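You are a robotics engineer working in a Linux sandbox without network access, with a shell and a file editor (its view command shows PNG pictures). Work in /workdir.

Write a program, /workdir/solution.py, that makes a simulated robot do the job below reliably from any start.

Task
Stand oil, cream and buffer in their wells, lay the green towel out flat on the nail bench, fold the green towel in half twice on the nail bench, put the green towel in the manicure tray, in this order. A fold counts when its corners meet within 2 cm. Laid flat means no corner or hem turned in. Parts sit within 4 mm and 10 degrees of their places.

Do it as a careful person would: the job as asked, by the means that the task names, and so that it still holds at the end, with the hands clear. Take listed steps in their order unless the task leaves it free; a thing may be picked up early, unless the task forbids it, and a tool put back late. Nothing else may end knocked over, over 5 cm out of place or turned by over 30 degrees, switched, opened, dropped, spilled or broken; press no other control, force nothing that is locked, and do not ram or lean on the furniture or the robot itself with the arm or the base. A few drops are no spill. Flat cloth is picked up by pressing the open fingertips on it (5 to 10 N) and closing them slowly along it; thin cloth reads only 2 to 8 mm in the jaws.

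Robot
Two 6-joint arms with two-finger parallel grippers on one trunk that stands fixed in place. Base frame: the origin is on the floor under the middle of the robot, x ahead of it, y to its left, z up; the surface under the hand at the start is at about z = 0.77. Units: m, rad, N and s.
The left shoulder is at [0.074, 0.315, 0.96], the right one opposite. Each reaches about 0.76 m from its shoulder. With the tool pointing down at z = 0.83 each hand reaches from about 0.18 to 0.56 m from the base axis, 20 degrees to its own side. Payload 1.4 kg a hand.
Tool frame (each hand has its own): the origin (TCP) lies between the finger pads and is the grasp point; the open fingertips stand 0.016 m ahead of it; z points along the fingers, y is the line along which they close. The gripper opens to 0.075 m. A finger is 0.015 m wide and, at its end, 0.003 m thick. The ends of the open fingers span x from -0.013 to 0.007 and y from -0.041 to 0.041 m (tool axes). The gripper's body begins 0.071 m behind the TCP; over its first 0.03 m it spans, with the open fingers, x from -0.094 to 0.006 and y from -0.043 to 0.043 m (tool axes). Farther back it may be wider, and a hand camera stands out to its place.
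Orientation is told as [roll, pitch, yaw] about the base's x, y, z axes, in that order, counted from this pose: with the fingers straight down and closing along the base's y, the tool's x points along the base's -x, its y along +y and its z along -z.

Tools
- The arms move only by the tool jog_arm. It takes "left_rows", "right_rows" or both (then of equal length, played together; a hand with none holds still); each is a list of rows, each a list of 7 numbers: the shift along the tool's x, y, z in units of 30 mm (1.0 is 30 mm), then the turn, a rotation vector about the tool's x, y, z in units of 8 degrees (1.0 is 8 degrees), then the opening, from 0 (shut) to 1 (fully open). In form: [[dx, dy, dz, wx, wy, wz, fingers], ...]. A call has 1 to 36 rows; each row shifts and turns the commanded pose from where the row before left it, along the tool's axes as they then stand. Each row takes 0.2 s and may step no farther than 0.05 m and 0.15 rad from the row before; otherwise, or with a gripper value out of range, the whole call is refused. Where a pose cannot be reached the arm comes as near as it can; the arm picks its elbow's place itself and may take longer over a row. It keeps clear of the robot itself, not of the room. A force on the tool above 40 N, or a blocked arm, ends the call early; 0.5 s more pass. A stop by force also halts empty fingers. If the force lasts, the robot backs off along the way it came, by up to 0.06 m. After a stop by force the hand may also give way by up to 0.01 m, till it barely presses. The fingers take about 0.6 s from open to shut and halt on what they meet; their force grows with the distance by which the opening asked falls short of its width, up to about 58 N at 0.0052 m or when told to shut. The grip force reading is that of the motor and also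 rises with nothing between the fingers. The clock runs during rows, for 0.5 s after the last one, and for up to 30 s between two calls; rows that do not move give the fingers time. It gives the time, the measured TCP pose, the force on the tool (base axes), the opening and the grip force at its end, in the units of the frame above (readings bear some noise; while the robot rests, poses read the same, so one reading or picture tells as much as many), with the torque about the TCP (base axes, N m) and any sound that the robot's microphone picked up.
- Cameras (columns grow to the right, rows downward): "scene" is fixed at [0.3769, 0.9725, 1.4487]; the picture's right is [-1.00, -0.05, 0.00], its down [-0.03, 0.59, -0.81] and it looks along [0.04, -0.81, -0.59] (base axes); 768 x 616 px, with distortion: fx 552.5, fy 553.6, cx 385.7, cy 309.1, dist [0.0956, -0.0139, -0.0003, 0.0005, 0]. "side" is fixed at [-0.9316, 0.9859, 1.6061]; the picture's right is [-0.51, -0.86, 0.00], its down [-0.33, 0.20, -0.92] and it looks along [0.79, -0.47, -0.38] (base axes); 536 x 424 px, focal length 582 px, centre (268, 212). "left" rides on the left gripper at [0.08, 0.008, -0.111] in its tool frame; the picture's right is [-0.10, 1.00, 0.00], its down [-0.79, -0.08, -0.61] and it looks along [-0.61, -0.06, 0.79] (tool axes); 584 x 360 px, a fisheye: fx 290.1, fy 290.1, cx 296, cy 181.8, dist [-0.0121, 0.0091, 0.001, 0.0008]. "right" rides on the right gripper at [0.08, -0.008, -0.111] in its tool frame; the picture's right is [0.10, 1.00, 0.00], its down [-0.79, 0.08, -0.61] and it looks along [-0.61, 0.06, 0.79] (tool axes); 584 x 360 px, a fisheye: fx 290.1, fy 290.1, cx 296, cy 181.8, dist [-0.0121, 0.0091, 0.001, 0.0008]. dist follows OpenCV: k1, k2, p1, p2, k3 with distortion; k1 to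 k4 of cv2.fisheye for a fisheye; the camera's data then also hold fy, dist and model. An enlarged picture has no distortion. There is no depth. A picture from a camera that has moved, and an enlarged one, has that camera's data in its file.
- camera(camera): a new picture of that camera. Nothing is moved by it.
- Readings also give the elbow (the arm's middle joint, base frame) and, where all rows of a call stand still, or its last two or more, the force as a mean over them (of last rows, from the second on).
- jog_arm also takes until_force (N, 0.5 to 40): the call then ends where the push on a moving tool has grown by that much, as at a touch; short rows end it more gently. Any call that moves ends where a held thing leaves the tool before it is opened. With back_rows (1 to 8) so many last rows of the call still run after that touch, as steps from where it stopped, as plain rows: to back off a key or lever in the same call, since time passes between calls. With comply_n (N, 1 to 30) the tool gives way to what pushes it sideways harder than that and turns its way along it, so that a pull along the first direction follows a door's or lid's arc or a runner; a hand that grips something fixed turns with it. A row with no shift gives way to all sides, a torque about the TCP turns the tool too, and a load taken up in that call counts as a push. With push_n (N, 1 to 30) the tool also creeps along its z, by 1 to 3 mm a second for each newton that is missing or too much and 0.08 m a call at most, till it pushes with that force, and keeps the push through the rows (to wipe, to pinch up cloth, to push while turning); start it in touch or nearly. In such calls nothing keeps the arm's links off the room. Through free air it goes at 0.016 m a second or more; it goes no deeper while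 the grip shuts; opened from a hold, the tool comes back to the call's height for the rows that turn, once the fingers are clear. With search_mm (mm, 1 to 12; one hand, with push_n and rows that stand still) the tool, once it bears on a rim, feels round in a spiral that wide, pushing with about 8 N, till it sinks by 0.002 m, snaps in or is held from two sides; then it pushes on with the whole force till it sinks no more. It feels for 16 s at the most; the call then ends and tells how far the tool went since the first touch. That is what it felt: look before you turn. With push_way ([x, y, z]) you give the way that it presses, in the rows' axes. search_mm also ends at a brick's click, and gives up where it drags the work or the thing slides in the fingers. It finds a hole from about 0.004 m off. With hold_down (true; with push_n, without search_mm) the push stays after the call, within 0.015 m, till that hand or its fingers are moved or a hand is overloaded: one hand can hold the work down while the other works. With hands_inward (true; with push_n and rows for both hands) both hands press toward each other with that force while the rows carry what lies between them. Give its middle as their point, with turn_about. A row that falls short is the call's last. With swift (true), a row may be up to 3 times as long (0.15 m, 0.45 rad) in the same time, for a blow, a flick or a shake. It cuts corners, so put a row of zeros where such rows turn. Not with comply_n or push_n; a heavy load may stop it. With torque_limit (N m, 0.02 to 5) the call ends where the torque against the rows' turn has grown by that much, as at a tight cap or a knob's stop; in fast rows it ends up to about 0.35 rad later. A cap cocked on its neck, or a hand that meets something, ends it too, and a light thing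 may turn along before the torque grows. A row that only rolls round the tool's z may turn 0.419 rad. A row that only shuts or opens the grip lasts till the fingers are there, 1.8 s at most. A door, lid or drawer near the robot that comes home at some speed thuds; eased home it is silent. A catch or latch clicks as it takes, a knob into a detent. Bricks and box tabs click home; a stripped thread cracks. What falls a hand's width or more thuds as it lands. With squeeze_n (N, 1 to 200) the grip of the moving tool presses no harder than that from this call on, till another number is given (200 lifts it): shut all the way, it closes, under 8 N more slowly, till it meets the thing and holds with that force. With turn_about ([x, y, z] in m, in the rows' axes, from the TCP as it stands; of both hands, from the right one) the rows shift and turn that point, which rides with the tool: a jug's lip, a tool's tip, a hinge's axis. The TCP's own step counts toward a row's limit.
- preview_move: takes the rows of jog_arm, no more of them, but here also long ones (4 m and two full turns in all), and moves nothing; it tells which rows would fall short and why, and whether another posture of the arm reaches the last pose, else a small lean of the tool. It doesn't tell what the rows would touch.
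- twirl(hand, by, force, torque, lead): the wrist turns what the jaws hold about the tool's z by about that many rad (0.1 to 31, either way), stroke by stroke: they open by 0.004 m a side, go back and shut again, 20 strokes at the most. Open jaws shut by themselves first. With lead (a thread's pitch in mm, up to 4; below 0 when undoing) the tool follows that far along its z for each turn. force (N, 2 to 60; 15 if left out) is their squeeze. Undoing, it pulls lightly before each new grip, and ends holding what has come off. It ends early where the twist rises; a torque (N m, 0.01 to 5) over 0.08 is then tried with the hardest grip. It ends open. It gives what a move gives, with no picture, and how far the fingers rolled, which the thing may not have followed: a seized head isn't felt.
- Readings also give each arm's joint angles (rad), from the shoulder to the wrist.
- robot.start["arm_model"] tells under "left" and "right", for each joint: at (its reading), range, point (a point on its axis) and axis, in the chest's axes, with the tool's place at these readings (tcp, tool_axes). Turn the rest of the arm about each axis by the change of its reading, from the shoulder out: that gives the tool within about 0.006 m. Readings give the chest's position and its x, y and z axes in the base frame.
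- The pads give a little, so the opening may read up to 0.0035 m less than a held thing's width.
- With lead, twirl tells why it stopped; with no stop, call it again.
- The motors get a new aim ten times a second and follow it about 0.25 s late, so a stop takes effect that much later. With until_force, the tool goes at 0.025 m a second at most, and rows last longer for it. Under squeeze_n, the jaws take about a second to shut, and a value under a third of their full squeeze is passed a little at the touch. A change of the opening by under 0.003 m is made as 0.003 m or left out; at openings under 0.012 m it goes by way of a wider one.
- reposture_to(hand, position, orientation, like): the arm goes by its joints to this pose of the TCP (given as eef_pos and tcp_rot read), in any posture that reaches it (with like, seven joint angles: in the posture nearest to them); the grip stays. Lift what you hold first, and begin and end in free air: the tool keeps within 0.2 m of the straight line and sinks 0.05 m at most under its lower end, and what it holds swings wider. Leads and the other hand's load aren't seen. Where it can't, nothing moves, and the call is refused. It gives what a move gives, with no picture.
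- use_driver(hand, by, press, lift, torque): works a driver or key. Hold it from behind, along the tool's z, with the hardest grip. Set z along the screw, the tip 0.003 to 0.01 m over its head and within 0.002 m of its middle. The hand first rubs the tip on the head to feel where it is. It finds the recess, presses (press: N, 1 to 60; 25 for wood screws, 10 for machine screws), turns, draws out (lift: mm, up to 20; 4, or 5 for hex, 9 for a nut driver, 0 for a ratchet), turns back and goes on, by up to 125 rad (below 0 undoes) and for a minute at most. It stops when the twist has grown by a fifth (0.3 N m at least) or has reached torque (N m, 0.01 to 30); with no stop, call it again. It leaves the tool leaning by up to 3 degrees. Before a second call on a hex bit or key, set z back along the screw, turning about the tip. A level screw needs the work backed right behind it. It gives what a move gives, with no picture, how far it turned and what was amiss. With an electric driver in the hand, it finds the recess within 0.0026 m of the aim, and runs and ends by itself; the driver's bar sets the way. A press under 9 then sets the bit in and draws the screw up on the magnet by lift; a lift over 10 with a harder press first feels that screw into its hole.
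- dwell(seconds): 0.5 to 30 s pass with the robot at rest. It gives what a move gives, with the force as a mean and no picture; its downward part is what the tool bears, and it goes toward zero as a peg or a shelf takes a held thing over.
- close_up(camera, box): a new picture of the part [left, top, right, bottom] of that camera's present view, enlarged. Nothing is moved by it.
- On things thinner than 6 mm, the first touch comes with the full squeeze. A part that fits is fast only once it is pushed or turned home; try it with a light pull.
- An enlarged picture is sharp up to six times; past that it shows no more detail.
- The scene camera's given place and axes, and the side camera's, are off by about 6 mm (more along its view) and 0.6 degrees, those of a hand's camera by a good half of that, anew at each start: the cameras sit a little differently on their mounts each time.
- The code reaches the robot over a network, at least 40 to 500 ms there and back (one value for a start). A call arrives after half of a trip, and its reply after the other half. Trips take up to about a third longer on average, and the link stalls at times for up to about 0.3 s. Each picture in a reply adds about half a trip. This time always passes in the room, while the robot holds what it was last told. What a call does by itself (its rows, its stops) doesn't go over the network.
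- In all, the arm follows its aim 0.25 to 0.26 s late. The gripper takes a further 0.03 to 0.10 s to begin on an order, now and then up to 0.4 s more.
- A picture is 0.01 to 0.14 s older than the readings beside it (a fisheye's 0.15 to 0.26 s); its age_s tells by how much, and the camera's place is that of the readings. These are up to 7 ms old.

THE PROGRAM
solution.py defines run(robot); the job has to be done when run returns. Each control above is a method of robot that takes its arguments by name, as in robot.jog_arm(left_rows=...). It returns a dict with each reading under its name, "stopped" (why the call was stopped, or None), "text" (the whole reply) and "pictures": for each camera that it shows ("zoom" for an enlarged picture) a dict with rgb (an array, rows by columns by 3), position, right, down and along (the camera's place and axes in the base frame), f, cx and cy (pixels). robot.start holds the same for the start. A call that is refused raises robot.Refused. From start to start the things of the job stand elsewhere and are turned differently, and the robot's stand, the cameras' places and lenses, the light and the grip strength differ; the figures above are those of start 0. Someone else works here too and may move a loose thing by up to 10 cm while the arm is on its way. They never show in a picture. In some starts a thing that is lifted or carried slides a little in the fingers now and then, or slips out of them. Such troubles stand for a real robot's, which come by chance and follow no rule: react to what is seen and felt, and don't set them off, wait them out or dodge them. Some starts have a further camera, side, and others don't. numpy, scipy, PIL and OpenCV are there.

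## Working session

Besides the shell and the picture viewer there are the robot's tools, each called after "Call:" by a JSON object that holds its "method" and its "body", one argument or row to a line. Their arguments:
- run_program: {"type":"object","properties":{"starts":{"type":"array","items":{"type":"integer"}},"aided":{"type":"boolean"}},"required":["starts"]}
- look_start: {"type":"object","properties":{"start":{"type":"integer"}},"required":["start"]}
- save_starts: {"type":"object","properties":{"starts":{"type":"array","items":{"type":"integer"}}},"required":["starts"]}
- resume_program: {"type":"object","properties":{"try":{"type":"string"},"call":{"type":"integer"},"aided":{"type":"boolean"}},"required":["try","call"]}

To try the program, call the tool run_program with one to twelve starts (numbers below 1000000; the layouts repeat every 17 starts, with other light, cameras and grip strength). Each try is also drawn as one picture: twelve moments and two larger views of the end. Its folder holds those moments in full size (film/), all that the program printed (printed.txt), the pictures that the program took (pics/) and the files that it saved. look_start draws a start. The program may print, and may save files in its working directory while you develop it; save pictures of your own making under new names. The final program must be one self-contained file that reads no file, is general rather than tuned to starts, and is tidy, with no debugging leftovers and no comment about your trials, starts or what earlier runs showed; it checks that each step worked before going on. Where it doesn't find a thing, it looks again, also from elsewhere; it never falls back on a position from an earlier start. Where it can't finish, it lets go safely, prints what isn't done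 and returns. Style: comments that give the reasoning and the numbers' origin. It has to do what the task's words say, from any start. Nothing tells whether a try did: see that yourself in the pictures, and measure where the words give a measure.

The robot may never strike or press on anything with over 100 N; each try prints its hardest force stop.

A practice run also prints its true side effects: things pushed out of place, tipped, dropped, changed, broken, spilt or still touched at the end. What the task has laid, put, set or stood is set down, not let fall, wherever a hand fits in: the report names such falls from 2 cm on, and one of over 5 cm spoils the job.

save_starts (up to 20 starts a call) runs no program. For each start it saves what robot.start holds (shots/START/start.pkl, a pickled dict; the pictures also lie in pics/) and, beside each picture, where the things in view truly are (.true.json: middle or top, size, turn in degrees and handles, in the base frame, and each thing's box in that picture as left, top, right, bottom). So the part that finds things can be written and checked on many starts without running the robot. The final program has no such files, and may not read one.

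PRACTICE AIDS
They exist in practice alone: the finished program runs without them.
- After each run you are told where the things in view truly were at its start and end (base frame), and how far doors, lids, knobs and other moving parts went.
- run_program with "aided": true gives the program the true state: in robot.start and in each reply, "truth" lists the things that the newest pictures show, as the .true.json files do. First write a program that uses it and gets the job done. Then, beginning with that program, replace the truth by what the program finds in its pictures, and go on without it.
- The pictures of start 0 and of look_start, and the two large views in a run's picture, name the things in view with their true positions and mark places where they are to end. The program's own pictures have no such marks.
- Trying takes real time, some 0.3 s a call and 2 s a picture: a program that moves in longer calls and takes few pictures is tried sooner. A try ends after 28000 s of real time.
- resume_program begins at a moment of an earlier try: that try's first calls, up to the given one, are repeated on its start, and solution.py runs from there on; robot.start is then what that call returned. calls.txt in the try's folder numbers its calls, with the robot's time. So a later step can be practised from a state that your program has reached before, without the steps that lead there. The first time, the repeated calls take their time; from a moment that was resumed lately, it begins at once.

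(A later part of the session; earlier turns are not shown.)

```bash
cd /workdir && cat src/j_spread.py src/k_fold.py
```

```text
class Spreader:
    """Lays the towel out flat, with its long sides along the bench.

    Whatever the towel hangs from, its lowest point is a true corner, and when it is then drawn down onto the bench
    that corner trails, flat and free. So each lay hands over a corner to pinch for the next.
    """

    LEFT = np.array([0.0, 1.0])

    def __init__(self, hands):
        self.hands, self.rig, self.bench = hands, hands.rig, hands.bench

    def grab(self, seen):
        """Take the heap anywhere with the right hand, well inside its outline."""
        hands, arm, home = self.hands, self.rig.right, self.bench.place(0.08, -0.15)[:2]
        self.rig.park(self.rig.left)
        xy = seen.plan.xy[seen.mask].mean(0) if seen.area > 0.004 else self.bench.place(0.12, -0.25)[:2]
        for _ in range(3):
            cloth = hands.survey({arm: xy})
            if cloth.area < 0.004:
                raise Lost("the towel is not in sight")
            deep = cloth.plan.xy[cloth.inside > min(0.035, 0.9 * cloth.inside.max())]
            xy, R = hands.grasp(arm, cloth, deep[np.argmin(np.linalg.norm(deep - home, axis=1))], 0.05, self.LEFT)
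            arm.grip = 0.05 / 0.075
            hands.travel({arm: hands.pose(at(xy, BENCH_Z + 0.1), R)}, 0.9)
            # Someone may have moved it while the arm was on its way.
            if cloth.plan.value(Cloth([self.rig.look(arm)]).inside, xy) > 0.015 and hands.take({arm: (xy, R, (0, 0))}, 0.008):
                hands.holding[arm] = np.zeros(2)
                return
        raise Lost("the towel does not come up in the fingers")

    def drag(self):
        """Hang the towel from the right hand and draw it down to the right. Returns the way to its trailing end."""
        arm, place = self.rig.right, self.bench.place
        # It hangs as far to the left as the arm gets, and comes down in front of the extractor.
        v = next((v for v in np.arange(0.14, 0, -0.02)
                  if arm.least_lean(place(0.13, v, 0.49), arm.outward(place(0.13, v)), most=1.5) is not None), 0.0)
        top, end = place(0.13, v, 0.49), place(0.10, max(v - 0.5, -0.41), 0.02)
        self.hands.carry({arm: [(arm.tip() + [0, 0, 0.12], arm.yaw()), (top, None)]}, 0.25, rest=3)
        log(' hung', round(v, 2), mm(arm.gap), tw())
        self.hands.carry({arm: [(end, 0.0)]})
        log(' dragged', tw())
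        return unit((top - end)[:2])

    def trailing(self, arm, near, pointing, yaw=None):
        """Look for the corner that trails this way, at about this place."""
        cloth = self.hands.survey({arm: near[:2]}, yaw=yaw)
        return cloth, cloth.extreme(pointing, near[:2], 0.22)

    def change_corner(self, near, pointing):
        """Let go of the towel and take it with the right hand by a trailing corner."""
        hands, arm = self.hands, self.rig.right
        hands.release(list(hands.holding), 0.04)
        self.rig.park(self.rig.left)
        cloth, corner = self.trailing(arm, near, pointing)
        hands.pinch(cloth, {arm: (corner, pointing, -np.array(pointing))})

    def lay_outward(self, span, depth, far, middle=0.0):
        """Draw the towel, which hangs so deep, over the bench's edge and down: the edge combs its lower end back."""
        reach = min(depth + 0.035, far)
        self.hands.stretched(span, [(0.08, 0.12), (0.06, depth + 0.05), (-0.035, depth + 0.05)], 0.2, 3, middle)
        log(' hangs', mm(span), tw())
        self.hands.stretched(span, [(-0.035, depth - 0.03), (0.1, depth - 0.07), (reach, 0.025 + 1.2 * (depth + 0.035 - reach)),
                                    (reach, 0.025)], middle=middle)
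        log(' laid out', tw())

    def take_long_hem(self):
        """With a corner in the right hand, get hold of both ends of a long hem. Else the right hand has another corner.

        With the opposite corner in the left hand, the other two hang down as flaps and then trail when laid. The one
        that trails farthest lies free, and its long hem runs to the hand on the other side.
        """
        hands, (left, right), place = self.hands, self.rig.arms, self.bench.place
        pointing = self.drag()
        grip = right.tip()
        cloth, corner = self.trailing(left, grip[:2] + 0.38 * pointing, pointing)
        log(' length', mm(dist(corner, grip[:2])))
        # Much less than the diagonal means that the towel is caught in itself, or is not held at a corner.
        if dist(corner, grip[:2]) < 0.375:
            self.change_corner(corner - 0.03 * pointing, pointing)
            return False
        hands.carry({right: [(grip + at(0.025 * pointing, 0), 0.0)]})
        hands.pinch(cloth, {left: (corner, pointing, -pointing)})
        span = dist(corner, grip[:2]) - 0.045
        self.lay_outward(span, LONG * SHORT / np.hypot(LONG, SHORT), 0.28)
        # The scene camera sees the front of the bench under the arms.
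        seen = Cloth([self.rig.look(None, [place(u, v) for u in (-0.05, 0.3) for v in (-0.3, 0.3)])])
        u, v = seen.extreme([-1, 0]) - place(0, 0)[:2]
        if u < 0.045:
            hands.stretched(span, [(min(0.33 - u, 0.32), 0.025)])
        arm, pointing = (left, [-1, 0.3]) if v > 0 else (right, [-1, -0.3])
        hands.release([arm])
        cloth, corner = self.trailing(arm, place(max(u, 0.05), v), pointing, yaw=0.0)
        hem = self.rig.other(arm).tip()[:2] - corner
        log(' apex', mm([u, v]), mm(corner - place(0, 0)[:2]), mm(hem))
        if not (cloth.is_corner(corner) and np.linalg.norm(hem) > 0.24):
            self.change_corner(corner, pointing)
            return False
        hands.pinch(cloth, {arm: (corner, pointing, hem)})
        return True

    def take_corner(self, cloth):
        """Take the towel by a corner with the right hand: one that lies free, or else one that a drag brings out."""
        arm = self.rig.right
        for pointing in ([-1, -1], [-1, 0], [-1, 1]) if cloth.area > 0.45 * LONG * SHORT else ():
            corner = cloth.extreme(pointing)
            if cloth.is_corner(corner) and corner[0] > self.bench.edge + 0.01:
                self.rig.park(self.rig.left)
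                return self.hands.pinch(cloth, {arm: (corner, pointing, -np.array(pointing))})
        self.grab(cloth)
        pointing = self.drag()
        self.change_corner(arm.tip()[:2] + 0.27 * pointing, pointing)

    def near_hem(self, cloth):
        """What pinch() needs to take both ends of the hem next to the robot, or None if no long hem lies there."""
        pointing = {arm: np.array([-1.0, arm.side]) for arm in self.rig.arms}
        corners = {arm: cloth.extreme(pointing[arm]) for arm in pointing}
        log('near hem', mm(dist(*corners.values())), [cloth.is_corner(c) for c in corners.values()])
        if cloth.area < 0.7 * LONG * SHORT or dist(*corners.values()) < LONG - 0.04:
            return None
        return {arm: (corners[arm], pointing[arm], corners[self.rig.other(arm)] - corners[arm]) for arm in corners}

    def lay_inward(self):
        """Hang the towel over the place of its far hem and draw it down toward the robot."""
        hands = self.hands
        hands.stretched(hands.span(LONG), [(0.1, 0.15), (0.25, SHORT + 0.03), (0.345, SHORT + 0.02)], 0.2, rest=3)
        log(' hangs', tw())
        # A shallow descent at the touch drags the lower hem a little, so that it cannot curl under.
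        hands.stretched(hands.span(LONG), [(0.27, SHORT - 0.035), (0.13, 0.12), (0.04, 0.02), (0.035, 0.006)], 0.12)
        log(' down', [mm(a.tip()) for a in self.rig.arms], tw())
        hands.release(self.rig.arms, hands.OPENING, {arm: (0, arm.side, 0) for arm in self.rig.arms})

    def inspect(self):
        return self.hands.survey({arm: self.bench.place(0.09, 0.17 * arm.side) for arm in self.rig.arms}, yaw=0.0)

    @staticmethod
    def is_flat(cloth):
        """A corner or hem that is turned in leaves a gap in the rectangle, or makes it short."""
        corners = cloth.rectangle()
        sides = dist(corners[0], corners[1]), dist(corners[1], corners[2])
        log('inspect', mm(sides), 'short', mm(cloth.shortfall(corners)), 'area %.3f' % (cloth.area / LONG / SHORT), tw())
        return abs(sides[0] - LONG) < 0.012 and abs(sides[1] - SHORT) < 0.01 and cloth.shortfall(corners) < 0.009

    def run(self):
        """Returns the towel lying flat."""
        hands, cloth, inward = self.hands, self.hands.overview(), False
        for _ in range(12):
            try:
                hem = self.near_hem(cloth)
                if hem:
                    hands.pinch(cloth, hem)
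                else:
                    self.take_corner(cloth)
                    if not any(self.take_long_hem() for _ in range(3)):
                        raise Lost("the towel does not hang open")
                # Each long hem in turn gets to hang free and to trail.
                if hem and inward:
                    self.lay_inward()
                else:
                    self.lay_outward(hands.span(LONG), SHORT - 0.012, 0.3)
                    hands.release(self.rig.arms)
                inward = not (hem and inward)
                cloth = self.inspect()
                if self.is_flat(cloth):
                    return cloth
                checkpoint(self.rig, 'laid%d' % _)  #DEV
            except Lost as lost:
                log('LOST', lost)
                hands.put_down()
                cloth = hands.overview()
            if self.rig.reply['time'] > TMAX: break  #DEV
        raise Trouble("the towel does not lie flat")

class Folder:
    """Folds the flat towel twice and puts it in the tray."""

    INSET = 0.03    # how far from the short hems the first fold is pinched
    STAGGER = {"left": -0.0027, "right": 0.0018}

    def __init__(self, spreader):
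        self.spreader, self.hands, self.rig, self.bench = spreader, spreader.hands, spreader.rig, spreader.bench
        # The once folded towel is laid where the right hand reaches both its ends, clear of the tray.
        self.home = np.array([self.bench.edge + 0.09, min(-0.115, self.bench.tray_side - LONG / 2 - 0.042)])

    @staticmethod
    def axes(cloth):
        """The middle of the towel's rectangle, the way of its longer sides (to the left), and its length and width."""
        a, b, c, _ = corners = cloth.rectangle()
        long, short = sorted([a - b, c - b], key=np.linalg.norm, reverse=True)
        return corners.mean(0), unit(long) * np.sign(long[1]), np.linalg.norm(long), np.linalg.norm(short)

    def hover(self, places, opening, height=0.05):
        """Bring the open fingers over places, each given with the tool's axes."""
        for arm in places:
            arm.grip = opening / 0.075
        self.hands.travel({arm: self.hands.slanted(arm, at(xy, BENCH_Z + height), R) for arm, (xy, R) in places.items()}, 0.9)

    def lift(self, plans, height, least, press=Hands.PRESS):
        """Pinch up the towel where its top lies so high; the jaws have to read at least so much."""
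        hands = self.hands
        hands.holding = {arm: np.zeros(2) for arm in hands.take(plans, press, BENCH_Z + height, 0.0015)}
        if min(arm.gap for arm in plans) < least:
            raise Lost("the towel does not come up in the fingers")

    def first_fold(self, cloth):
        """Long hem onto long hem, with both hands.

        A pinch leaves a ripple that would spoil the corners' meeting, so the towel is pinched on the line of the fold.
        Lifted, its halves hang side by side with their corners free, and they are drawn down onto the bench together.
        """
        hands, rig = self.hands, self.rig
        middle, along, _, _ = self.axes(cloth)
        ahead = way(heading(along) - np.pi / 2)
        places = {}
        for arm in rig.arms:
            xy = middle + arm.side * along * (LONG / 2 - self.INSET)
            places[arm] = xy, hands.steady(arm, [at(xy, BENCH_Z + h) for h in (-0.01, 0.03)], heading(-arm.side * along))
        self.hover(places, hands.OPENING)
        for arm, (xy, R) in places.items():
            centre = Cloth([rig.look(arm)]).centre(xy, ahead, 0.018)
            C = corners(); ends = C[np.argsort(C[:, 1] * arm.side)[2:], :2]  #DEV
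            log(' centre', arm.name, mm(centre - xy), 'true', mm(np.dot(ends.mean(0) - centre, ahead)), mm(dist(*ends)))
            places[arm] = centre + self.STAGGER[arm.name] * ahead, R
        self.lift({arm: (xy, R, (0, 0)) for arm, (xy, R) in places.items()}, 0.003, 0.003)
        span, depth = dist(*(xy for xy, _ in places.values())), SHORT / 2 - hands.OPENING / 2
        routes = {}
        for arm, (xy, R) in places.items():
            end, R = np.array([self.bench.edge + 0.04, self.home[1] + arm.side * span / 2]), rot_z(-heading(ahead)) @ R
            # The way down is shallow while the hems touch, so that both halves trail and neither can splay forward.
            routes[arm] = [hands.slanted(arm, at(xy, BENCH_Z + depth + 0.02), places[arm][1])] + [
                hands.slanted(arm, at(end + [back, 0], BENCH_Z + h), R, 0.35) for back, h in (
                    (depth + 0.05, depth + 0.025), (depth + 0.04, depth + 0.01), (depth - 0.025, depth - 0.025),
                    (0.03, 0.035), (0, 0.012))]
        hands.convey({arm: route[:2] for arm, route in routes.items()}, 0.12, rest=3)
        log(' hangs', [mm(a.gap) for a in rig.arms], [mm(a.tip()) for a in rig.arms], [round(np.degrees(a.lean())) for a in rig.arms], tw())
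        hands.convey({arm: route[2:] for arm, route in routes.items()}, 0.1)
        log(' down', [mm(a.tip()) for a in rig.arms], tw())
        hands.release(rig.arms, 0.04)

    def see_strip(self):
        return self.hands.survey({arm: self.home + [0, 0.16 * arm.side] for arm in self.rig.arms}, CLOTH_Z + 0.003, 0.0)

    def second_fold(self, cloth, opening=0.07, outside=0.01, press=0.018, inset=0.04, tilt=0.8):
        """Short hem onto short hem: the right hand turns the left half over like a page, and the other stays as it lies."""
        hands, rig, arm = self.hands, self.rig, self.rig.right
        along = self.axes(cloth)[1]
        start, goal = (cloth.extreme(rot_z(-side * np.pi / 4)[:2, :2] @ along * side) for side in (1, -1))
        along = unit(start - goal)
        ahead = way(heading(along) - np.pi / 2)
        yaw, xy = heading(ahead), start - inset * ahead - along * (opening / 2 - outside)
        first = -0.05 * (outside > 0)
        lean = hands.least_lean(arm, [(at(xy + 0.01 * along, BENCH_Z + h), yaw, first) for h in (-0.01, 0.04)])
        R = hands.tilted(yaw, lean, first)
        rig.park(rig.left)
        self.hover({arm: (xy, R)}, opening)
        near = Cloth([rig.look(arm)], CLOTH_Z + 0.003)
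        start = near.extreme(ahead + along, start, 0.05)
        xy = near.border(xy - 0.02 * along, along, 0.012) - along * (opening / 2 - outside)
        self.lift({arm: (xy, R, -along * opening / 2)}, 0.005, 0.006, press)
        spot = hands.pinched[arm]
        over = lambda xy, h, tilt: hands.pose(at(xy, BENCH_Z + h), hands.tilted(yaw, lean, tilt))
        # By as much as the hand fell short of its sweep, the towel has been dragged to the left.
        dragged = opening / 2 - np.dot(xy - spot, along)
        end = goal + along * (dragged + opening - outside - 0.017) + ahead * (np.dot(spot - start, ahead) - 0.004)
        log(' dragged', mm(dragged), tw(), snap(rig, 'lifted', None, around(arm.tip(), -0.04, 0.02)))
        # The arc keeps inside the circle round the fold, so that the lower half is never pulled at.
        route = [over(spot + s * (end - spot), h, share * tilt) for s, h, share in (
            (0.15, 0.055, 0), (0.4, 0.08, 0), (0.6, 0.08, 0), (0.82, 0.06, 0.6), (0.94, 0.035, 1), (1, 0.016, 1))]
        hands.convey({arm: route[:3]}, 0.1)
        log(' mid', mm(arm.gap), tw(), snap(rig, 'mid', None, around(arm.tip(), -0.08, 0.02)))
        if arm.gap < 0.006:
            hands.convey({arm: route[1::-1] + [over(spot, 0.02, 0)]}, 0.1)
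            raise Lost("a layer slipped from the fingers")
        hands.convey({arm: route[3:]}, 0.1)
        rig.settle({arm: route[-1]}, 0.003, 1)
        log(' down', mm(arm.gap), mm(arm.tip() - at(end, BENCH_Z)), tw(), snap(rig, 'down', None, around(arm.tip(), -0.02, 0.02)))
        # Freed, the pinched hem springs open. The lower finger is then drawn out from under it.
        hands.release([arm], opening, {arm: UP}, at(-opening * along, 0.01))

    def see_packet(self):
        return self.hands.survey({self.rig.right: self.home - [0, 0.1]}, CLOTH_Z + 0.008, 0.0)

    def into_tray(self, cloth, tray, opening=0.055):
        """Take the packet by its fold, which holds all layers together, and draw it over the rim into the open part."""
        hands, rig, arm = self.hands, self.rig, self.rig.left
        middle, along, length, _ = self.axes(cloth)
        ahead = way(heading(along) - np.pi / 2)
        # One finger stands on the bench beside the fold and pushes it up against the other, which pins the packet.
        yaw, xy = heading(ahead), middle + along * (length / 2 + 0.012 - opening / 2)
        lean = hands.least_lean(arm, [(at(xy - along * back, BENCH_Z + h), yaw, -0.28)
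                                      for back in (0, 0.04) for h in (-0.01, 0.04)])
        R = hands.tilted(yaw, lean, -0.28)
        rig.park(rig.right)
        self.hover({arm: (xy, R)}, opening, 0.06)
        near = Cloth([rig.look(arm)], BENCH_Z + 0.014)
        seen = near.border(xy - 0.03 * along, along, 0.02) + along * (0.012 - opening / 2)
        log(' fold', mm(seen - xy), 'lean', round(np.degrees(lean)))
        self.lift({arm: (seen, R, -along * opening / 2)}, 0.008, 0.006)
        lengthwise = way(wrap(tray.yaw - np.pi / 4, np.pi) + np.pi / 4)
        goal, put = tray.to_base(tray.OPEN_MIDDLE)[:2], heading(lengthwise) - np.pi / 2
        route = [hands.pose(at(hands.pinched[arm] + 0.05 * along, BENCH_Z + 0.05), R)] + [
            hands.pose(at(goal + s * lengthwise, BENCH_Z + h), hands.tilted(put, lean, -0.28))
            for s, h in ((-0.25, 0.06), (-0.17, 0.065), (0.0, 0.06), (0.06, 0.045), (0.075, 0.022))]
        hands.convey({arm: route[:4]}, 0.12)
        log(' enters', mm(arm.gap), tw(), snap(rig, 'enter', None, around(arm.tip() - [0, 0.07, 0], -0.06, 0.0)))
        hands.convey({arm: route[4:]}, 0.1)
        log(' down', mm(arm.tip()), tw(), snap(rig, 'down', arm))
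        hands.release([arm], 0.035, {arm: at(lengthwise, 0)})
        return hands.survey({arm: goal}, tray.FLOOR + 0.009)
```

```bash
cd /workdir && cat src/x_dev.py src/x_f1.py src/x_run.py v/k_fold_tent.py src/d_view.py src/g_bench.py
```

```text
# ---- development only
import pickle, time, os
np.set_printoptions(precision=4,suppress=True,linewidth=200)
RIG=[None]; LOG=[]; T0=time.time(); D=np.radians
def log(*a):
    r=RIG[0]
    with open('log.txt','a') as f: print('%6.1f %4d #%d'%(r.reply.get('time',0) if r else 0,time.time()-T0,r.robot.n if r else 0),*a,file=f)
def mm(v): return np.round(np.asarray(v)*1000,1)
def true(name,rig=None):
    for t in (rig or RIG[0]).robot.truth:
        if t['name']==name and 'top' not in t: return t
def keep(name,obj): pickle.dump(obj,open(name+'.pkl','wb'))
def cal_state(rig): return [(a.offset,a.shift,a.mount_turn,a.mount_shift) for a in rig.arms],rig.scene_turn,rig.scene_shift
def set_cal(rig,st):
    for a,s in zip(rig.arms,st[0]): a.offset,a.shift,a.mount_turn,a.mount_shift=s
    rig.scene_turn,rig.scene_shift=st[1:]
class Rec:
    """counts calls, keeps the truth and the readings"""
    def __init__(s,robot,start=None,n=0):
        s.r=robot; s.start=start or robot.start; s.n=n; s.Refused=robot.Refused; s.truth=robot.start.get('truth',[]); s.rows=[]
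    def __getattr__(s,name):
        f=getattr(s.r,name)
        def call(**k):
            r=f(**k); s.n+=1
            if r.get('truth'):
                new={(t['name'],'top' in t) for t in r['truth']}
                s.truth=list(r['truth'])+[t for t in s.truth if (t['name'],'top' in t) not in new]
            return r
        return call
def sid(robot):
    p=np.array(robot.start['pictures']['scene']['position']); return '%s'%('_'.join('%.4f'%v for v in p))
def checkpoint(rig,tag,**extra):
    st={k:v for k,v in rig.robot.start.items()}
    keep('ck_'+tag,dict(start=st,n=rig.robot.n,cal=cal_state(rig),cmd=[(a.command,a.grip) for a in rig.arms],**extra)); log('checkpoint',tag)
def resumed(robot,path):
    d=pickle.load(open(path,'rb')); rig=RIG[0]=Rig(Rec(robot,d['start'],d['n'])); set_cal(rig,d['cal'])
    now=robot.start if 'left_eef_pos' in robot.start else rig.robot.dwell(seconds=0.5)
    rig.take(now)
    for a,c in zip(rig.arms,d['cmd']):
        a.command,a.grip=c if c[0] is not None else (a.q+a.SAG,c[1])
    return rig,d
def variant(name):
    k=0
    while True:
        try: os.close(os.open('/workdir/cache/var_%s_%d'%(name,k),os.O_CREAT|os.O_EXCL)); return k
        except FileExistsError: k+=1
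def dev_setup(rig):
    """calibrate, or take it from the cache of this very start (development only)"""
    key='/workdir/cache/c_%s.pkl'%sid(rig.robot)
    if os.path.exists(key):
        st,tp,ty,bd,fence=pickle.load(open(key,'rb')); set_cal(rig,st); log('cached'); tray=Tray(tp[:2],ty)
        bench=Bench.__new__(Bench); bench.__dict__.update(bd); bench.extractor=Solid.__new__(Solid); bench.extractor.__dict__.update(bd['extractor'])
        for a in rig.arms: a.fence=fence
        bench.tray_side=tray.box(0)[:,1].min()
    else:
        tray,views=calibrate(rig); bench=Bench(views,tray)
        for a in rig.arms: a.fence[1]=bench.mirror_end
        data=pickle.dumps((cal_state(rig),tray.p,tray.yaw,dict(bench.__dict__,extractor=bench.extractor.__dict__),rig.left.fence)); open(key,'wb').write(data)
    T=true('manicure tray'); top=[t for t in rig.robot.truth if t['name']=='nail bench']
    if T and top:
        turn=wrap(tray.yaw-D(T['yaw'])); GAUGE[:]=[rot_z(turn),tray.p-rot_z(turn)@at(T['centre'][:2],tray.p[2])]
        top=gauge(top[0]['top'])
        log('bench edge',mm(bench.edge-top[0]+0.215),'middle',mm(bench.middle-top[1]),'mirror',mm(bench.mirror_end-top[1]-0.26),'gauge %.1f'%np.degrees(turn))
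    return tray,bench
GAUGE=[np.eye(3),np.zeros(3)]
def gauge(p): return np.asarray(p)@GAUGE[0].T+GAUGE[1]
def off_corner(xy): return np.linalg.norm(corners()[:,:2]-xy,axis=1).min() if true('green towel') else -1
_look=Rig.look
def look(self,arm=None,at_points=None):
    import sys
    return keepview(_look(self,arm,at_points),TAG.pop() if TAG else sys._getframe(1).f_code.co_name.strip('<>'))
Rig.look=look; TAG=[]
def corners(rig=None): return gauge(true('green towel',rig)['own_corners'])
def tw():
    t=true('green towel')
    return (str(np.round(corners()*1000-[0,0,770]).astype(int).tolist())+' open %.2f top %.3f'%(t['lies_open'],t['top_z'])+str({k:v for k,v in t.items() if k not in('name','centre','corners','top_z','own_corners','lies_open','box')} or '')) if t else ''
def keepview(v,tag):
    rig=RIG[0]; LOG.append(0)
    pickle.dump(dict(tag=tag,cam=v.arm.name if v.arm else 'scene',pic=v.picture,p=v.p,R=v.R,towel=true('green towel'),poses=[a.pose() for a in rig.arms],gaps=[a.gap for a in rig.arms],gauge=list(GAUGE)),open('s%03d_%s.pkl'%(len(LOG),tag),'wb')); return v
def snap(rig,tag,arm=None,pts=None):
    if SNAP: TAG.append(tag); rig.look(arm,pts)
    return ''
SNAP=False
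def resume_any(robot,n,call=0):
    st=pickle.load(open('/workdir/shots/%d/start.pkl'%n,'rb')); rig=RIG[0]=Rig(Rec(robot,st,call)); rig.tray,rig.bench=dev_setup(rig)
    rig.take(rig.robot.dwell(seconds=0.5))
    for a in rig.arms: a.command=a.q+a.SAG; a.grip=0.0 if a.gap<0.016 else min(a.gap/0.075,1)
    return rig

NAMES={'oil':'cuticle oil','cream':'hand cream','buffer':'nail buffer'}
def true_foot(item):
    t=true(NAMES[item.name]); return gauge(t['centre'])-[0,0,item.height/2] if t else None
def off_item(item):
    t=true(NAMES[item.name])
    if not t or item.foot is None: return None
    return list(mm(item.foot-true_foot(item)))+([round(np.degrees(wrap(item.yaw-heading(GAUGE[0][:,0])-D(t['yaw']),np.pi/2)),1)] if item.square else [])
def snap_item(rig,item,held):
    if not true(NAMES[item.name]): return ''
    snap(rig,'held',rig.left); p,R=rig.left.pose(); t=true(NAMES[item.name])
    return 'true-model %s %s'%(mm(true_foot(item)-p-R@held[0]),{k:v for k,v in t.items() if k not in('name','centre','size','box')})
SWEEP=1; TMAX=330

def guarded(f):
    def run(robot):
        try: f(robot)
        except Trouble as t:
            import traceback; log('TROUBLE',t,[f.name for f in traceback.extract_tb(t.__traceback__)][2:]); print('trouble',t)
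        except Exception as e:
            import traceback; open('log.txt','a').write(traceback.format_exc()); print('CRASH',repr(e)[:150])
        log('end')
    return run

def keep_sight(item,views,foot,axes,tray):
    LOG.append(0); t=true(NAMES[item.name])
    keep('g%03d_%s'%(len(LOG),item.name),dict(name=item.name,views=[dict(pic=v.picture,p=v.p,R=v.R,hands=v.hands) for v in views],foot=foot,axes=axes,tray=(tray.p,tray.yaw),true=true_foot(item),t=t)); return ''

def pairs():
    C=corners(); return 'pairs '+' '.join('%d%d:%s'%(a,b,np.round(1000*(C[a]-C[b])).astype(int).tolist()) for a,b in ((0,3),(1,2),(0,1),(3,2)) if dist(C[a],C[b])<0.15)+' max %.0f'%(1000*spread_of())
def spread_of():
    C=corners(); return max(dist(a,b) for a in C for b in C)
def resume_towel(robot,path):
    rig,d=resumed(robot,path); tray,bench=dev_setup(rig)
    hands=Hands(rig,bench,tray.solids()+[bench.extractor]); return rig,tray,bench,hands,Spreader(hands)
def around(p,h0=-0.25,h1=0.03): return [p+[a,b,h] for a in (-0.13,0.13) for b in (-0.15,0.15) for h in (h0,h1)]
def packet(fo,cloth):
    middle,along,L,W=fo.axes(cloth)
    log('packet',mm(middle),mm([L,W]),'turn %.0f'%np.degrees(heading(along)-np.pi/2),tw()); log(pairs())
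    return middle,along,L,W
def exp_C(fo,arm,cloth,op,press,z0,tray):
    hands,rig=fo.hands,fo.rig; middle,along,L,W=packet(fo,cloth)
    xy=middle; R=hands.steady(arm,[at(xy,BENCH_Z+h) for h in (-0.03,0.09)],heading(-arm.side*along))
    fo.hover({arm:(xy,R)},op,0.06)
    hands.take({arm:(xy,R,(0,0))},press,z=z0+0.012); hands.holding[arm]=np.zeros(2)
    if arm.gap>0.0115:
        hands.convey({arm:[hands.pose(at(xy,z0+0.075),R)]},0.1,rest=3)
    log(' hangs',mm(arm.gap),mm(arm.tip()),tw(),snap(rig,'hang',None,around(arm.tip(),-0.1)))
    hands.convey({arm:[hands.pose(at(xy,z0+0.012),R)]},0.1)
    hands.release([arm],op); return hands.survey({arm:xy},z0+0.009)
def unfold(fo,cloth):
    hands,rig,arm=fo.hands,fo.rig,fo.rig.right; middle,along,L,W=packet(fo,cloth); op=0.048; yaw=heading(along)-np.pi/2
    xy=middle-along*(L/2-0.012-op/2); spot=xy+along*op/2; end=spot+along*(0.41-2*0.06)
    stops=[(at(spot+s*(end-spot),BENCH_Z+h),yaw,0) for s,h in ((0.15,0.06),(0.5,0.1),(0.8,0.075),(0.94,0.04),(1,0.014))]
    R=hands.tilted(yaw,hands.least_lean(arm,stops+[(at(end+0.04*along,BENCH_Z+0.02),yaw,0)]),0)
    fo.hover({arm:(xy,R)},op); fo.lift({arm:(xy,R,along*op/2)},0.012,0.002)
    hands.convey({arm:[hands.pose(t,R) for t,_,_ in stops]},0.1)
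    log(' down',mm(arm.gap),tw()); hands.release([arm],0.055,{arm:at(along,0)})


def corner_views(fo,which=(1,)):
    hands,rig,arm=fo.hands,fo.rig,fo.rig.right; C=corners(); c=C[np.argmin(C[:,2]),:2]+[-0.03,0.02]
    for k in which:
        yaw,lean,back=((0,0.0,0.0),(np.pi/2,0.25,0.16))[k]
        for more in np.arange(0,0.8,0.05):
            R=aim(yaw,lean+more); p=at(c-way(yaw)*back,BENCH_Z+0.22)-R@[0.08,0,-0.111]
            if arm.room(p,R)>0.02: break
        arm.grip=1.0; hands.travel({arm:(p,R)},0)
        TAG.append('corner'); rig.look(arm,[at(c+[a,b],BENCH_Z+0.01) for a in (-0.11,0.07) for b in (-0.06,0.11)])
    log('corners',rel())
def layers():
    C=corners(); return C[LAY[0]]
LAY=[np.array([1,2,3,0])]
def rel():
    L=layers(); return np.round(1000*(L-L[0])).astype(int)[1:].tolist(),'base',mm(L[0]),'max %.0f'%(1000*spread_of())
def dress(fo,lag):
    hands,rig,arm=fo.hands,fo.rig,fo.rig.right; op=0.045
    L=layers(); shift=L[0,:2]+[0.006,0.005]-L[3,:2]; log('want',mm(shift),'lag',lag)
    xy=L[3,:2]+[-0.028,0.012+op/2]
    R=hands.steady(arm,[at(xy,BENCH_Z+h) for h in (-0.01,0.05)],0.0)
    fo.hover({arm:(xy,R)},op,0.06)
    got=hands.take({arm:(xy,R,(0,op/2))},lag,z=BENCH_Z+0.014)
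    if got:
        hands.holding[arm]=np.zeros(2); end=xy+[0,op/2]+shift
        hands.convey({arm:[hands.pose(at(end,BENCH_Z+h),R) for h in (0.04,0.022)]},0.08); rig.settle({arm:hands.pose(at(end,BENCH_Z+0.022),R)},0.002,1)
        log(' down',mm(arm.gap),mm(arm.tip()-at(end,BENCH_Z)),tw())
    hands.release([arm],0.055,{arm:(0,-1,0)}); corner_views(fo)
@guarded
def run(robot):
    global SNAP
    rig,tray,bench,hands,sp=resume_towel(robot,'/workdir/runs/018_start12/ck_laid3.pkl')
    fo=Folder(sp); arm=rig.right
    fo.first_fold(sp.inspect()); cloth=fo.see_strip(); packet(fo,cloth)
    SNAP=True
    for args,squeeze in (((0.07,0.01,0.018),200),((0.07,0.01,0.018),12),((0.06,-0.014,0.03),200)):
        if squeeze!=200 or args[1]<0: rig.fingers({arm:1.0},squeeze_n=squeeze)
        try: fo.second_fold(cloth,*args); break
        except Lost as e:
            log('LOST',e)
            hands.convey({arm:[hands.pose(at(hands.pinched[arm],BENCH_Z+0.008),arm.pose()[1])]},0.1) if arm.gap>hands.EMPTY else None
            hands.release([arm],0.07,{arm:(0,1,0)}); cloth=fo.see_strip(); packet(fo,cloth)
    corner_views(fo,(0,1)); SNAP=False
    if spread_of()<0.08: dress(fo,0.005)

@guarded
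def run(robot):
    global SWEEP
    rig=RIG[0]=Rig(Rec(robot))
    tray,bench=dev_setup(rig)
    hands=Hands(rig,bench,tray.solids()+[bench.extractor])
    Spreader(hands).run()
    checkpoint(rig,'flat')


class Folder:
    """Folds the flat towel twice and puts it in the tray.

    A pinch leaves a ripple that would spoil the corners' meeting, so the towel is pinched on the line of the fold.
    Lifted, its halves hang side by side with their corners free, and they are drawn down onto the bench together.
    """

    INSET = 0.03    # how far from the short hems the first fold is pinched

    def __init__(self, spreader):
        self.spreader, self.hands, self.rig, self.bench = spreader, spreader.hands, spreader.rig, spreader.bench

    @staticmethod
    def axes(cloth):
        """The middle of the towel's rectangle, the way of its longer sides (to the left), and its length and width."""
        a, b, c, _ = corners = cloth.rectangle()
        long, short = sorted([a - b, c - b], key=np.linalg.norm, reverse=True)
        return corners.mean(0), unit(long) * np.sign(long[1]), np.linalg.norm(long), np.linalg.norm(short)

    @staticmethod
    def descent(end, pull, depth):
        """The fingertips' way down to an end with a towel that hangs so deep below them.

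        It is shallow while the hems touch, so that both halves trail and neither can splay forward.
        """
        run = depth + 0.06
        return [at(end - back * pull, BENCH_Z + h) for back, h in (
            (run, depth + 0.025), (run - 0.01, depth + 0.01), (run - 0.08, depth - 0.025), (0.03, 0.035), (0, 0.012))]

    def hover(self, places, opening, height=0.05):
        """Bring the open fingers over places, each given with the tool's axes, and see the towel from there."""
        for arm in places:
            arm.grip = opening / 0.075
        self.hands.travel({arm: self.hands.slanted(arm, at(xy, BENCH_Z + height), R) for arm, (xy, R) in places.items()}, 0.9)

    def lift(self, places, layers):
        hands = self.hands
        hands.holding = {arm: np.zeros(2) for arm in hands.take({arm: (xy, R, (0, 0)) for arm, (xy, R) in places.items()},
                                                                z=BENCH_Z + 0.003 * layers, within=0.0015)}
        if len(hands.holding) < len(places):
            raise Lost("the towel does not come up in the fingers")

    def first_fold(self, cloth, inward=False, bias=0.0):
        """Long hem onto long hem, with both hands."""
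        hands, rig = self.hands, self.rig
        middle, along, _, _ = self.axes(cloth)
        ahead = way(heading(along) - np.pi / 2)
        places = {}
        for arm in rig.arms:
            xy = middle + arm.side * along * (LONG / 2 - self.INSET)
            places[arm] = xy, hands.steady(arm, [at(xy, BENCH_Z + h) for h in (-0.01, 0.03)], heading(-arm.side * along))
        self.hover(places, hands.OPENING)
        for arm, (xy, R) in places.items():
            centre, width = Cloth([rig.look(arm)]).chord(xy, ahead, 0.018)
            C = corners(); ends = C[np.argsort(C[:, 1] * arm.side)[2:], :2]  #DEV
            log(' centre', arm.name, mm(centre - xy), mm(width), 'true', mm(np.dot(ends.mean(0) - centre, ahead)), mm(dist(*ends)))
            places[arm] = centre + bias * ahead, R
        self.lift(places, 1)
        span, depth = dist(*(xy for xy, _ in places.values())), SHORT / 2 - hands.OPENING / 2
        pull, u, tilt = (-ahead, 0.045, 0.35) if inward else (ahead, 0.135, 0.0)
        routes = {}
        for arm, (xy, R) in places.items():
            end = self.bench.place(u, 0)[:2] + arm.side * along * span / 2
            routes[arm] = [hands.slanted(arm, at(xy, BENCH_Z + 0.09), R)] + [
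                hands.slanted(arm, tip, R, tilt) for tip in self.descent(end, pull, depth)]
        hands.convey({arm: route[:2] for arm, route in routes.items()}, 0.12, rest=3)
        log(' hangs', [mm(a.gap) for a in rig.arms], [mm(a.tip()) for a in rig.arms], tw(), snap(rig, 'hang', None, [self.bench.place(u, v, h) for u in (-0.1, 0.3) for v in (-0.2, 0.2) for h in (0, 0.15)]), snap(rig, 'hang', rig.left))
        hands.convey({arm: route[2:] for arm, route in routes.items()}, 0.1)
        log(' down', [mm(a.tip()) for a in rig.arms], tw(), snap(rig, 'down', rig.left))
        hands.release(rig.arms, 0.04)
        return self.spreader.inspect()

    def second_fold(self, cloth, opening=0.06, bias=0.0):
        """Short hem onto short hem, with the hand that has the middle of the bench on its own side."""
        hands, rig = self.hands, self.rig
        arm = rig.left if self.bench.middle > -0.03 else rig.right
        middle, along, _, _ = self.axes(cloth)
        # It hangs on the arm's own side, where the hand can stay most upright, and is drawn toward the other.
        route = self.descent(self.bench.place(0.09, -0.04 * arm.side)[:2], -arm.side * along, LONG / 2 + 0.005)
        route = [at(middle, BENCH_Z + 0.21)] + route
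        R = hands.steady(arm, [at(middle, BENCH_Z)] + route, heading(along) - np.pi / 2)
        rig.park(rig.other(arm))
        self.hover({arm: (middle, R)}, opening)
        centre, length = Cloth([rig.look(arm)], CLOTH_Z + 0.003).chord(middle, along, 0.05)
        log(' centre', arm.name, mm(centre - middle), mm(length), 'true', mm(np.dot(corners()[:, :2].mean(0) - centre, along)))
        self.lift({arm: (centre + bias * arm.side * along, R)}, 2)
        hands.convey({arm: [hands.pose(tip, R) for tip in route[:2]]}, 0.12, rest=4)
        log(' hangs', mm(arm.gap), mm(arm.tip()), tw(), snap(rig, 'hang', None, [at(middle + [a, b], BENCH_Z + h) for a in (-0.12, 0.12) for b in (-0.2, 0.2) for h in (0, 0.26)]))
        hands.convey({arm: [hands.pose(tip, R) for tip in route[2:]]}, 0.1)
        log(' down', mm(arm.tip()), tw(), snap(rig, 'down', arm))
        hands.release([arm], 0.04)
        return hands.survey({arm: route[-1][:2] + 0.08 * arm.side * along}, z=CLOTH_Z + 0.006, yaw=0.0)

    def into_tray(self, cloth, tray, opening=0.06):
        """Pinch up a ridge along the packet, which keeps it level, and set it down in the tray's open part."""
        hands, rig, arm = self.hands, self.rig, self.rig.left
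        middle, along, _, _ = self.axes(cloth)
        goal, high = tray.to_base(tray.OPEN_MIDDLE)[:2], BENCH_Z + 0.07
        take, put = heading(-along), wrap(tray.yaw + 1.0, np.pi) - 1.0
        # It turns over the free bench, and then enters the tray sideways, past the things in the wells.
        stops = [(at(middle, BENCH_Z), take), (at(middle, high), take),
                 (np.array([goal[0], self.bench.middle + 0.08, high]), put), (at(goal, high), put),
                 (at(goal, tray.FLOOR + 0.014), put)]
        lean = max(np.arccos(-hands.steady(arm, [tip], yaw)[2, 2]) for tip, yaw in stops)
        rig.park(rig.right)
        self.hover({arm: (middle, aim(take, lean))}, opening)
        self.lift({arm: (middle, aim(take, lean))}, 4)
        route = [hands.pose(tip, aim(yaw, lean)) for tip, yaw in stops]
        hands.convey({arm: route[1:3]}, 0.1)
        log(' carried', mm(arm.gap), mm(arm.tip()), tw(), snap(rig, 'carry', None, [arm.tip() + [a, b, h] for a in (-0.12, 0.12) for b in (-0.15, 0.15) for h in (-0.07, 0.05)]))
        hands.convey({arm: route[3:]}, 0.1)
        log(' down', mm(arm.tip()), tw())
        hands.release([arm], opening)
        return hands.survey({arm: goal}, z=tray.FLOOR + 0.009)

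# ------------------------------------------------------------------------------------------- pictures

class View:
    """A picture with its camera: p is the camera's place, the columns of R are its right, down and along."""

    def __init__(self, picture):
        self.picture, self.rgb = picture, picture["rgb"]
        self.p = np.array(picture["position"], float)
        self.R = Rotation.from_matrix(np.array([picture[k] for k in ("right", "down", "along")]).T).as_matrix()
        self.f = np.array([picture["f"], picture.get("fy", picture["f"])])
        self.c = np.array([picture["cx"], picture["cy"]])
        self.model, self.k = picture.get("model"), picture.get("dist")

    def copy(self):
        return View(self.picture)

    def pixels(self, c):
        """Pixels of points given in the camera's own axes."""
        k = self.k
        if self.model == "fisheye":
            r = np.hypot(c[..., 0], c[..., 1]) + 1e-12
            t = np.arctan2(r, c[..., 2])
            t2 = t * t
            xy = c[..., :2] * (t * (1 + t2 * (k[0] + t2 * (k[1] + t2 * (k[2] + t2 * k[3])))) / r)[..., None]
        else:
            xy = c[..., :2] / np.maximum(c[..., 2:], 1e-6)
            if self.model == "radial":
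                x, y = xy[..., 0], xy[..., 1]
                r2 = np.minimum(x * x + y * y, 2.0)
                g = 1 + r2 * (k[0] + r2 * (k[1] + r2 * k[4]))
                xy = np.stack([x * g + 2 * k[2] * x * y + k[3] * (r2 + 2 * x * x),
                               y * g + k[2] * (r2 + 2 * y * y) + 2 * k[3] * x * y], -1)
        return xy * self.f + self.c

    def project(self, points):
        return self.pixels((np.asarray(points, float) - self.p) @ self.R)

    def rays(self, uv):
        """Unit directions, in base axes, of the rays through pixels."""
        goal = (np.asarray(uv, float) - self.c) / self.f
        xy = goal.copy()
        for _ in range(8):
            if self.model == "fisheye":
                t = np.linalg.norm(xy, axis=-1, keepdims=True)
                c = np.concatenate([unit(xy) * np.sin(t), np.cos(t)], -1)
            else:
                c = np.concatenate([xy, np.ones_like(xy[..., :1])], -1)
            xy = xy + goal - (self.pixels(c) - self.c) / self.f
        return unit(c) @ self.R.T

    def on_level(self, uv, z):
        """Where the rays through pixels meet the level z."""
        d = self.rays(uv)
        return self.p + d * (z - self.p[2]) / d[..., 2:]

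    def sees(self, points, border=0):
        uv, size = self.project(points), np.array(self.rgb.shape[1::-1])
        return np.all((uv >= border) & (uv <= size - 1 - border), axis=-1)

    def hidden(self, surely=False):
        """The pixels that a hand may cover, or surely does, or that lie outside a fisheye's circle."""
        mask = np.zeros(self.rgb.shape[:2], np.uint8)
        for (p, R), gap in self.hands:
            for block in hand_blocks(gap):
                c = (p + block @ R.T - self.p) @ self.R
                if c[:, 2].min() > 0.01:
                    cv2.fillConvexPoly(mask, cv2.convexHull(np.clip(self.pixels(c), -5e3, 5e3).astype(np.int32)), 1)
        # The blocks are a few pixels off; what is as dark as the hand and close to them belongs to it too.
        grown = lambda image, size: cv2.dilate(image.astype(np.uint8), np.ones((size, size), np.uint8)) > 0
        red = blurred(self.rgb, 1.0)[..., 0]
        dark = (np.ptp(blurred(self.rgb, 1.0), axis=-1) < 0.25 * red + 4) & (red < 0.5 * np.percentile(red, 80))
        mask = grown(dark & grown(mask, 9), 3) if surely else grown(mask, 7) | grown(dark & grown(mask, 31), 7)
        if self.model == "fisheye":
            rows, columns = np.indices(mask.shape)
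            mask |= np.hypot(columns - self.c[0], rows - self.c[1]) > self.f[0]
        return mask


def sample(image, uv, outside=0.0):
    """Bilinear values of an image at an array of pixels."""
    uv = np.clip(uv, -1e4, 1e4).astype(np.float32)
    shape, count = uv.shape[:-1], uv[..., 0].size
    flat = np.concatenate([uv.reshape(-1, 2), np.zeros((-count % 1024, 2), np.float32)]).reshape(-1, 1024, 2)
    values = cv2.remap(image, flat, None, cv2.INTER_LINEAR, borderMode=cv2.BORDER_CONSTANT,
                       borderValue=(outside,) * 4)
    return values.reshape((-1,) + image.shape[2:])[:count].reshape(shape + image.shape[2:])


def blurred(image, sigma):
    return cv2.GaussianBlur(image.astype(np.float32), (0, 0), sigma)


class Plan:
    """A grid on a level, for maps as seen from above: rows run along x, columns along y."""

    def __init__(self, low, high, step):
        self.low, self.step = np.array(low, float), step
        self.xy = np.stack(np.meshgrid(np.arange(low[0], high[0], step), np.arange(low[1], high[1], step),
                                       indexing="ij"), -1)
        self.shape = self.xy.shape[:2]

    def points(self, z):
        return np.concatenate([self.xy, np.full(self.shape + (1,), z)], -1)

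    def draw(self, view, image, z, outside=0.0):
        return sample(image, view.project(self.points(z)), outside)

    def place(self, cells):
        """Base x, y of cells given as (row, column)."""
        return self.low + np.asarray(cells, float) * self.step

    def value(self, image, xy, outside=0.0):
        return sample(image.astype(np.float32), ((np.asarray(xy)[..., :2] - self.low) / self.step)[..., ::-1], outside)



class Bench:
    """The free stretch of bench to the right of the tray.

    A place on it is given as u from the front edge, v to the left of its middle and h above it.
    """

    def __init__(self, views, tray):
        plan = Plan(tray.p[:2] - [0.3, 0.9], tray.p[:2] + [0.3, 0.1], 0.002)
        xs, ys = plan.xy[:, 0, 0], plan.xy[0, :, 1]
        self.tray_side = tray_side = tray.box(0)[:, 1].min()
        beside = (ys < tray_side - 0.02) & (ys > tray_side - 0.3)
        # The bench is a warmer colour than the floor and all that stands on it. Each camera has its own cast,
        # so warmth is counted in units of what that camera sees beside the tray.
        maps = []
        for view in views:
            r, _, b = np.moveaxis(blurred(view.rgb, 1.0), -1, 0)
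            warmth = plan.draw(view, np.where(view.hidden(), np.float32("nan"), (r - b) / (r + b + 20)), BENCH_Z, np.nan)
            patch = warmth[abs(xs - tray.p[0] - 0.03) < 0.13][:, beside]
            if np.isfinite(patch).mean() > 0.1:
                maps.append(warmth / np.nanmedian(patch))
        maps = np.array(maps)
        rise = np.nansum(np.clip(maps[:, 3:] - maps[:, :-3], -0.3, 0.3)[:, :, beside], axis=(0, 2))
        self.edge = xs[np.argmax(rise * (xs[3:] < tray.p[0] - 0.1))] + 1.5 * plan.step
        # A tall thing hides bench from some cameras only, so a spot is bare if any of them sees it bare.
        bare = np.nan_to_num(maps).max(0) > 0.72
        taken = lambda near, far: bare[(xs > self.edge + near) & (xs < self.edge + far)].mean(0) < 0.4
        right = ys[taken(0.26, 0.32) & (ys < tray_side - 0.1)].max(initial=ys[0])
        self.middle = min((right + tray_side) / 2, right + 0.24)
        # The blurriest picture sets each border, about 1 cm inside the mirror's foot.
        self.mirror_end = ys[taken(0.335, 0.385) & (ys > self.middle)].min(initial=ys[-1]) - 0.02
        # The dust extractor is 75 mm high, and its knob reaches to 0.22 m from the edge.
        self.extractor = Solid([self.edge + 0.33, right - 0.15], BENCH_Z + 0.075, (0.11, 0.153))

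    def place(self, u, v, h=0.0):
        return np.array([self.edge + u, self.middle + v, BENCH_Z + h])
```

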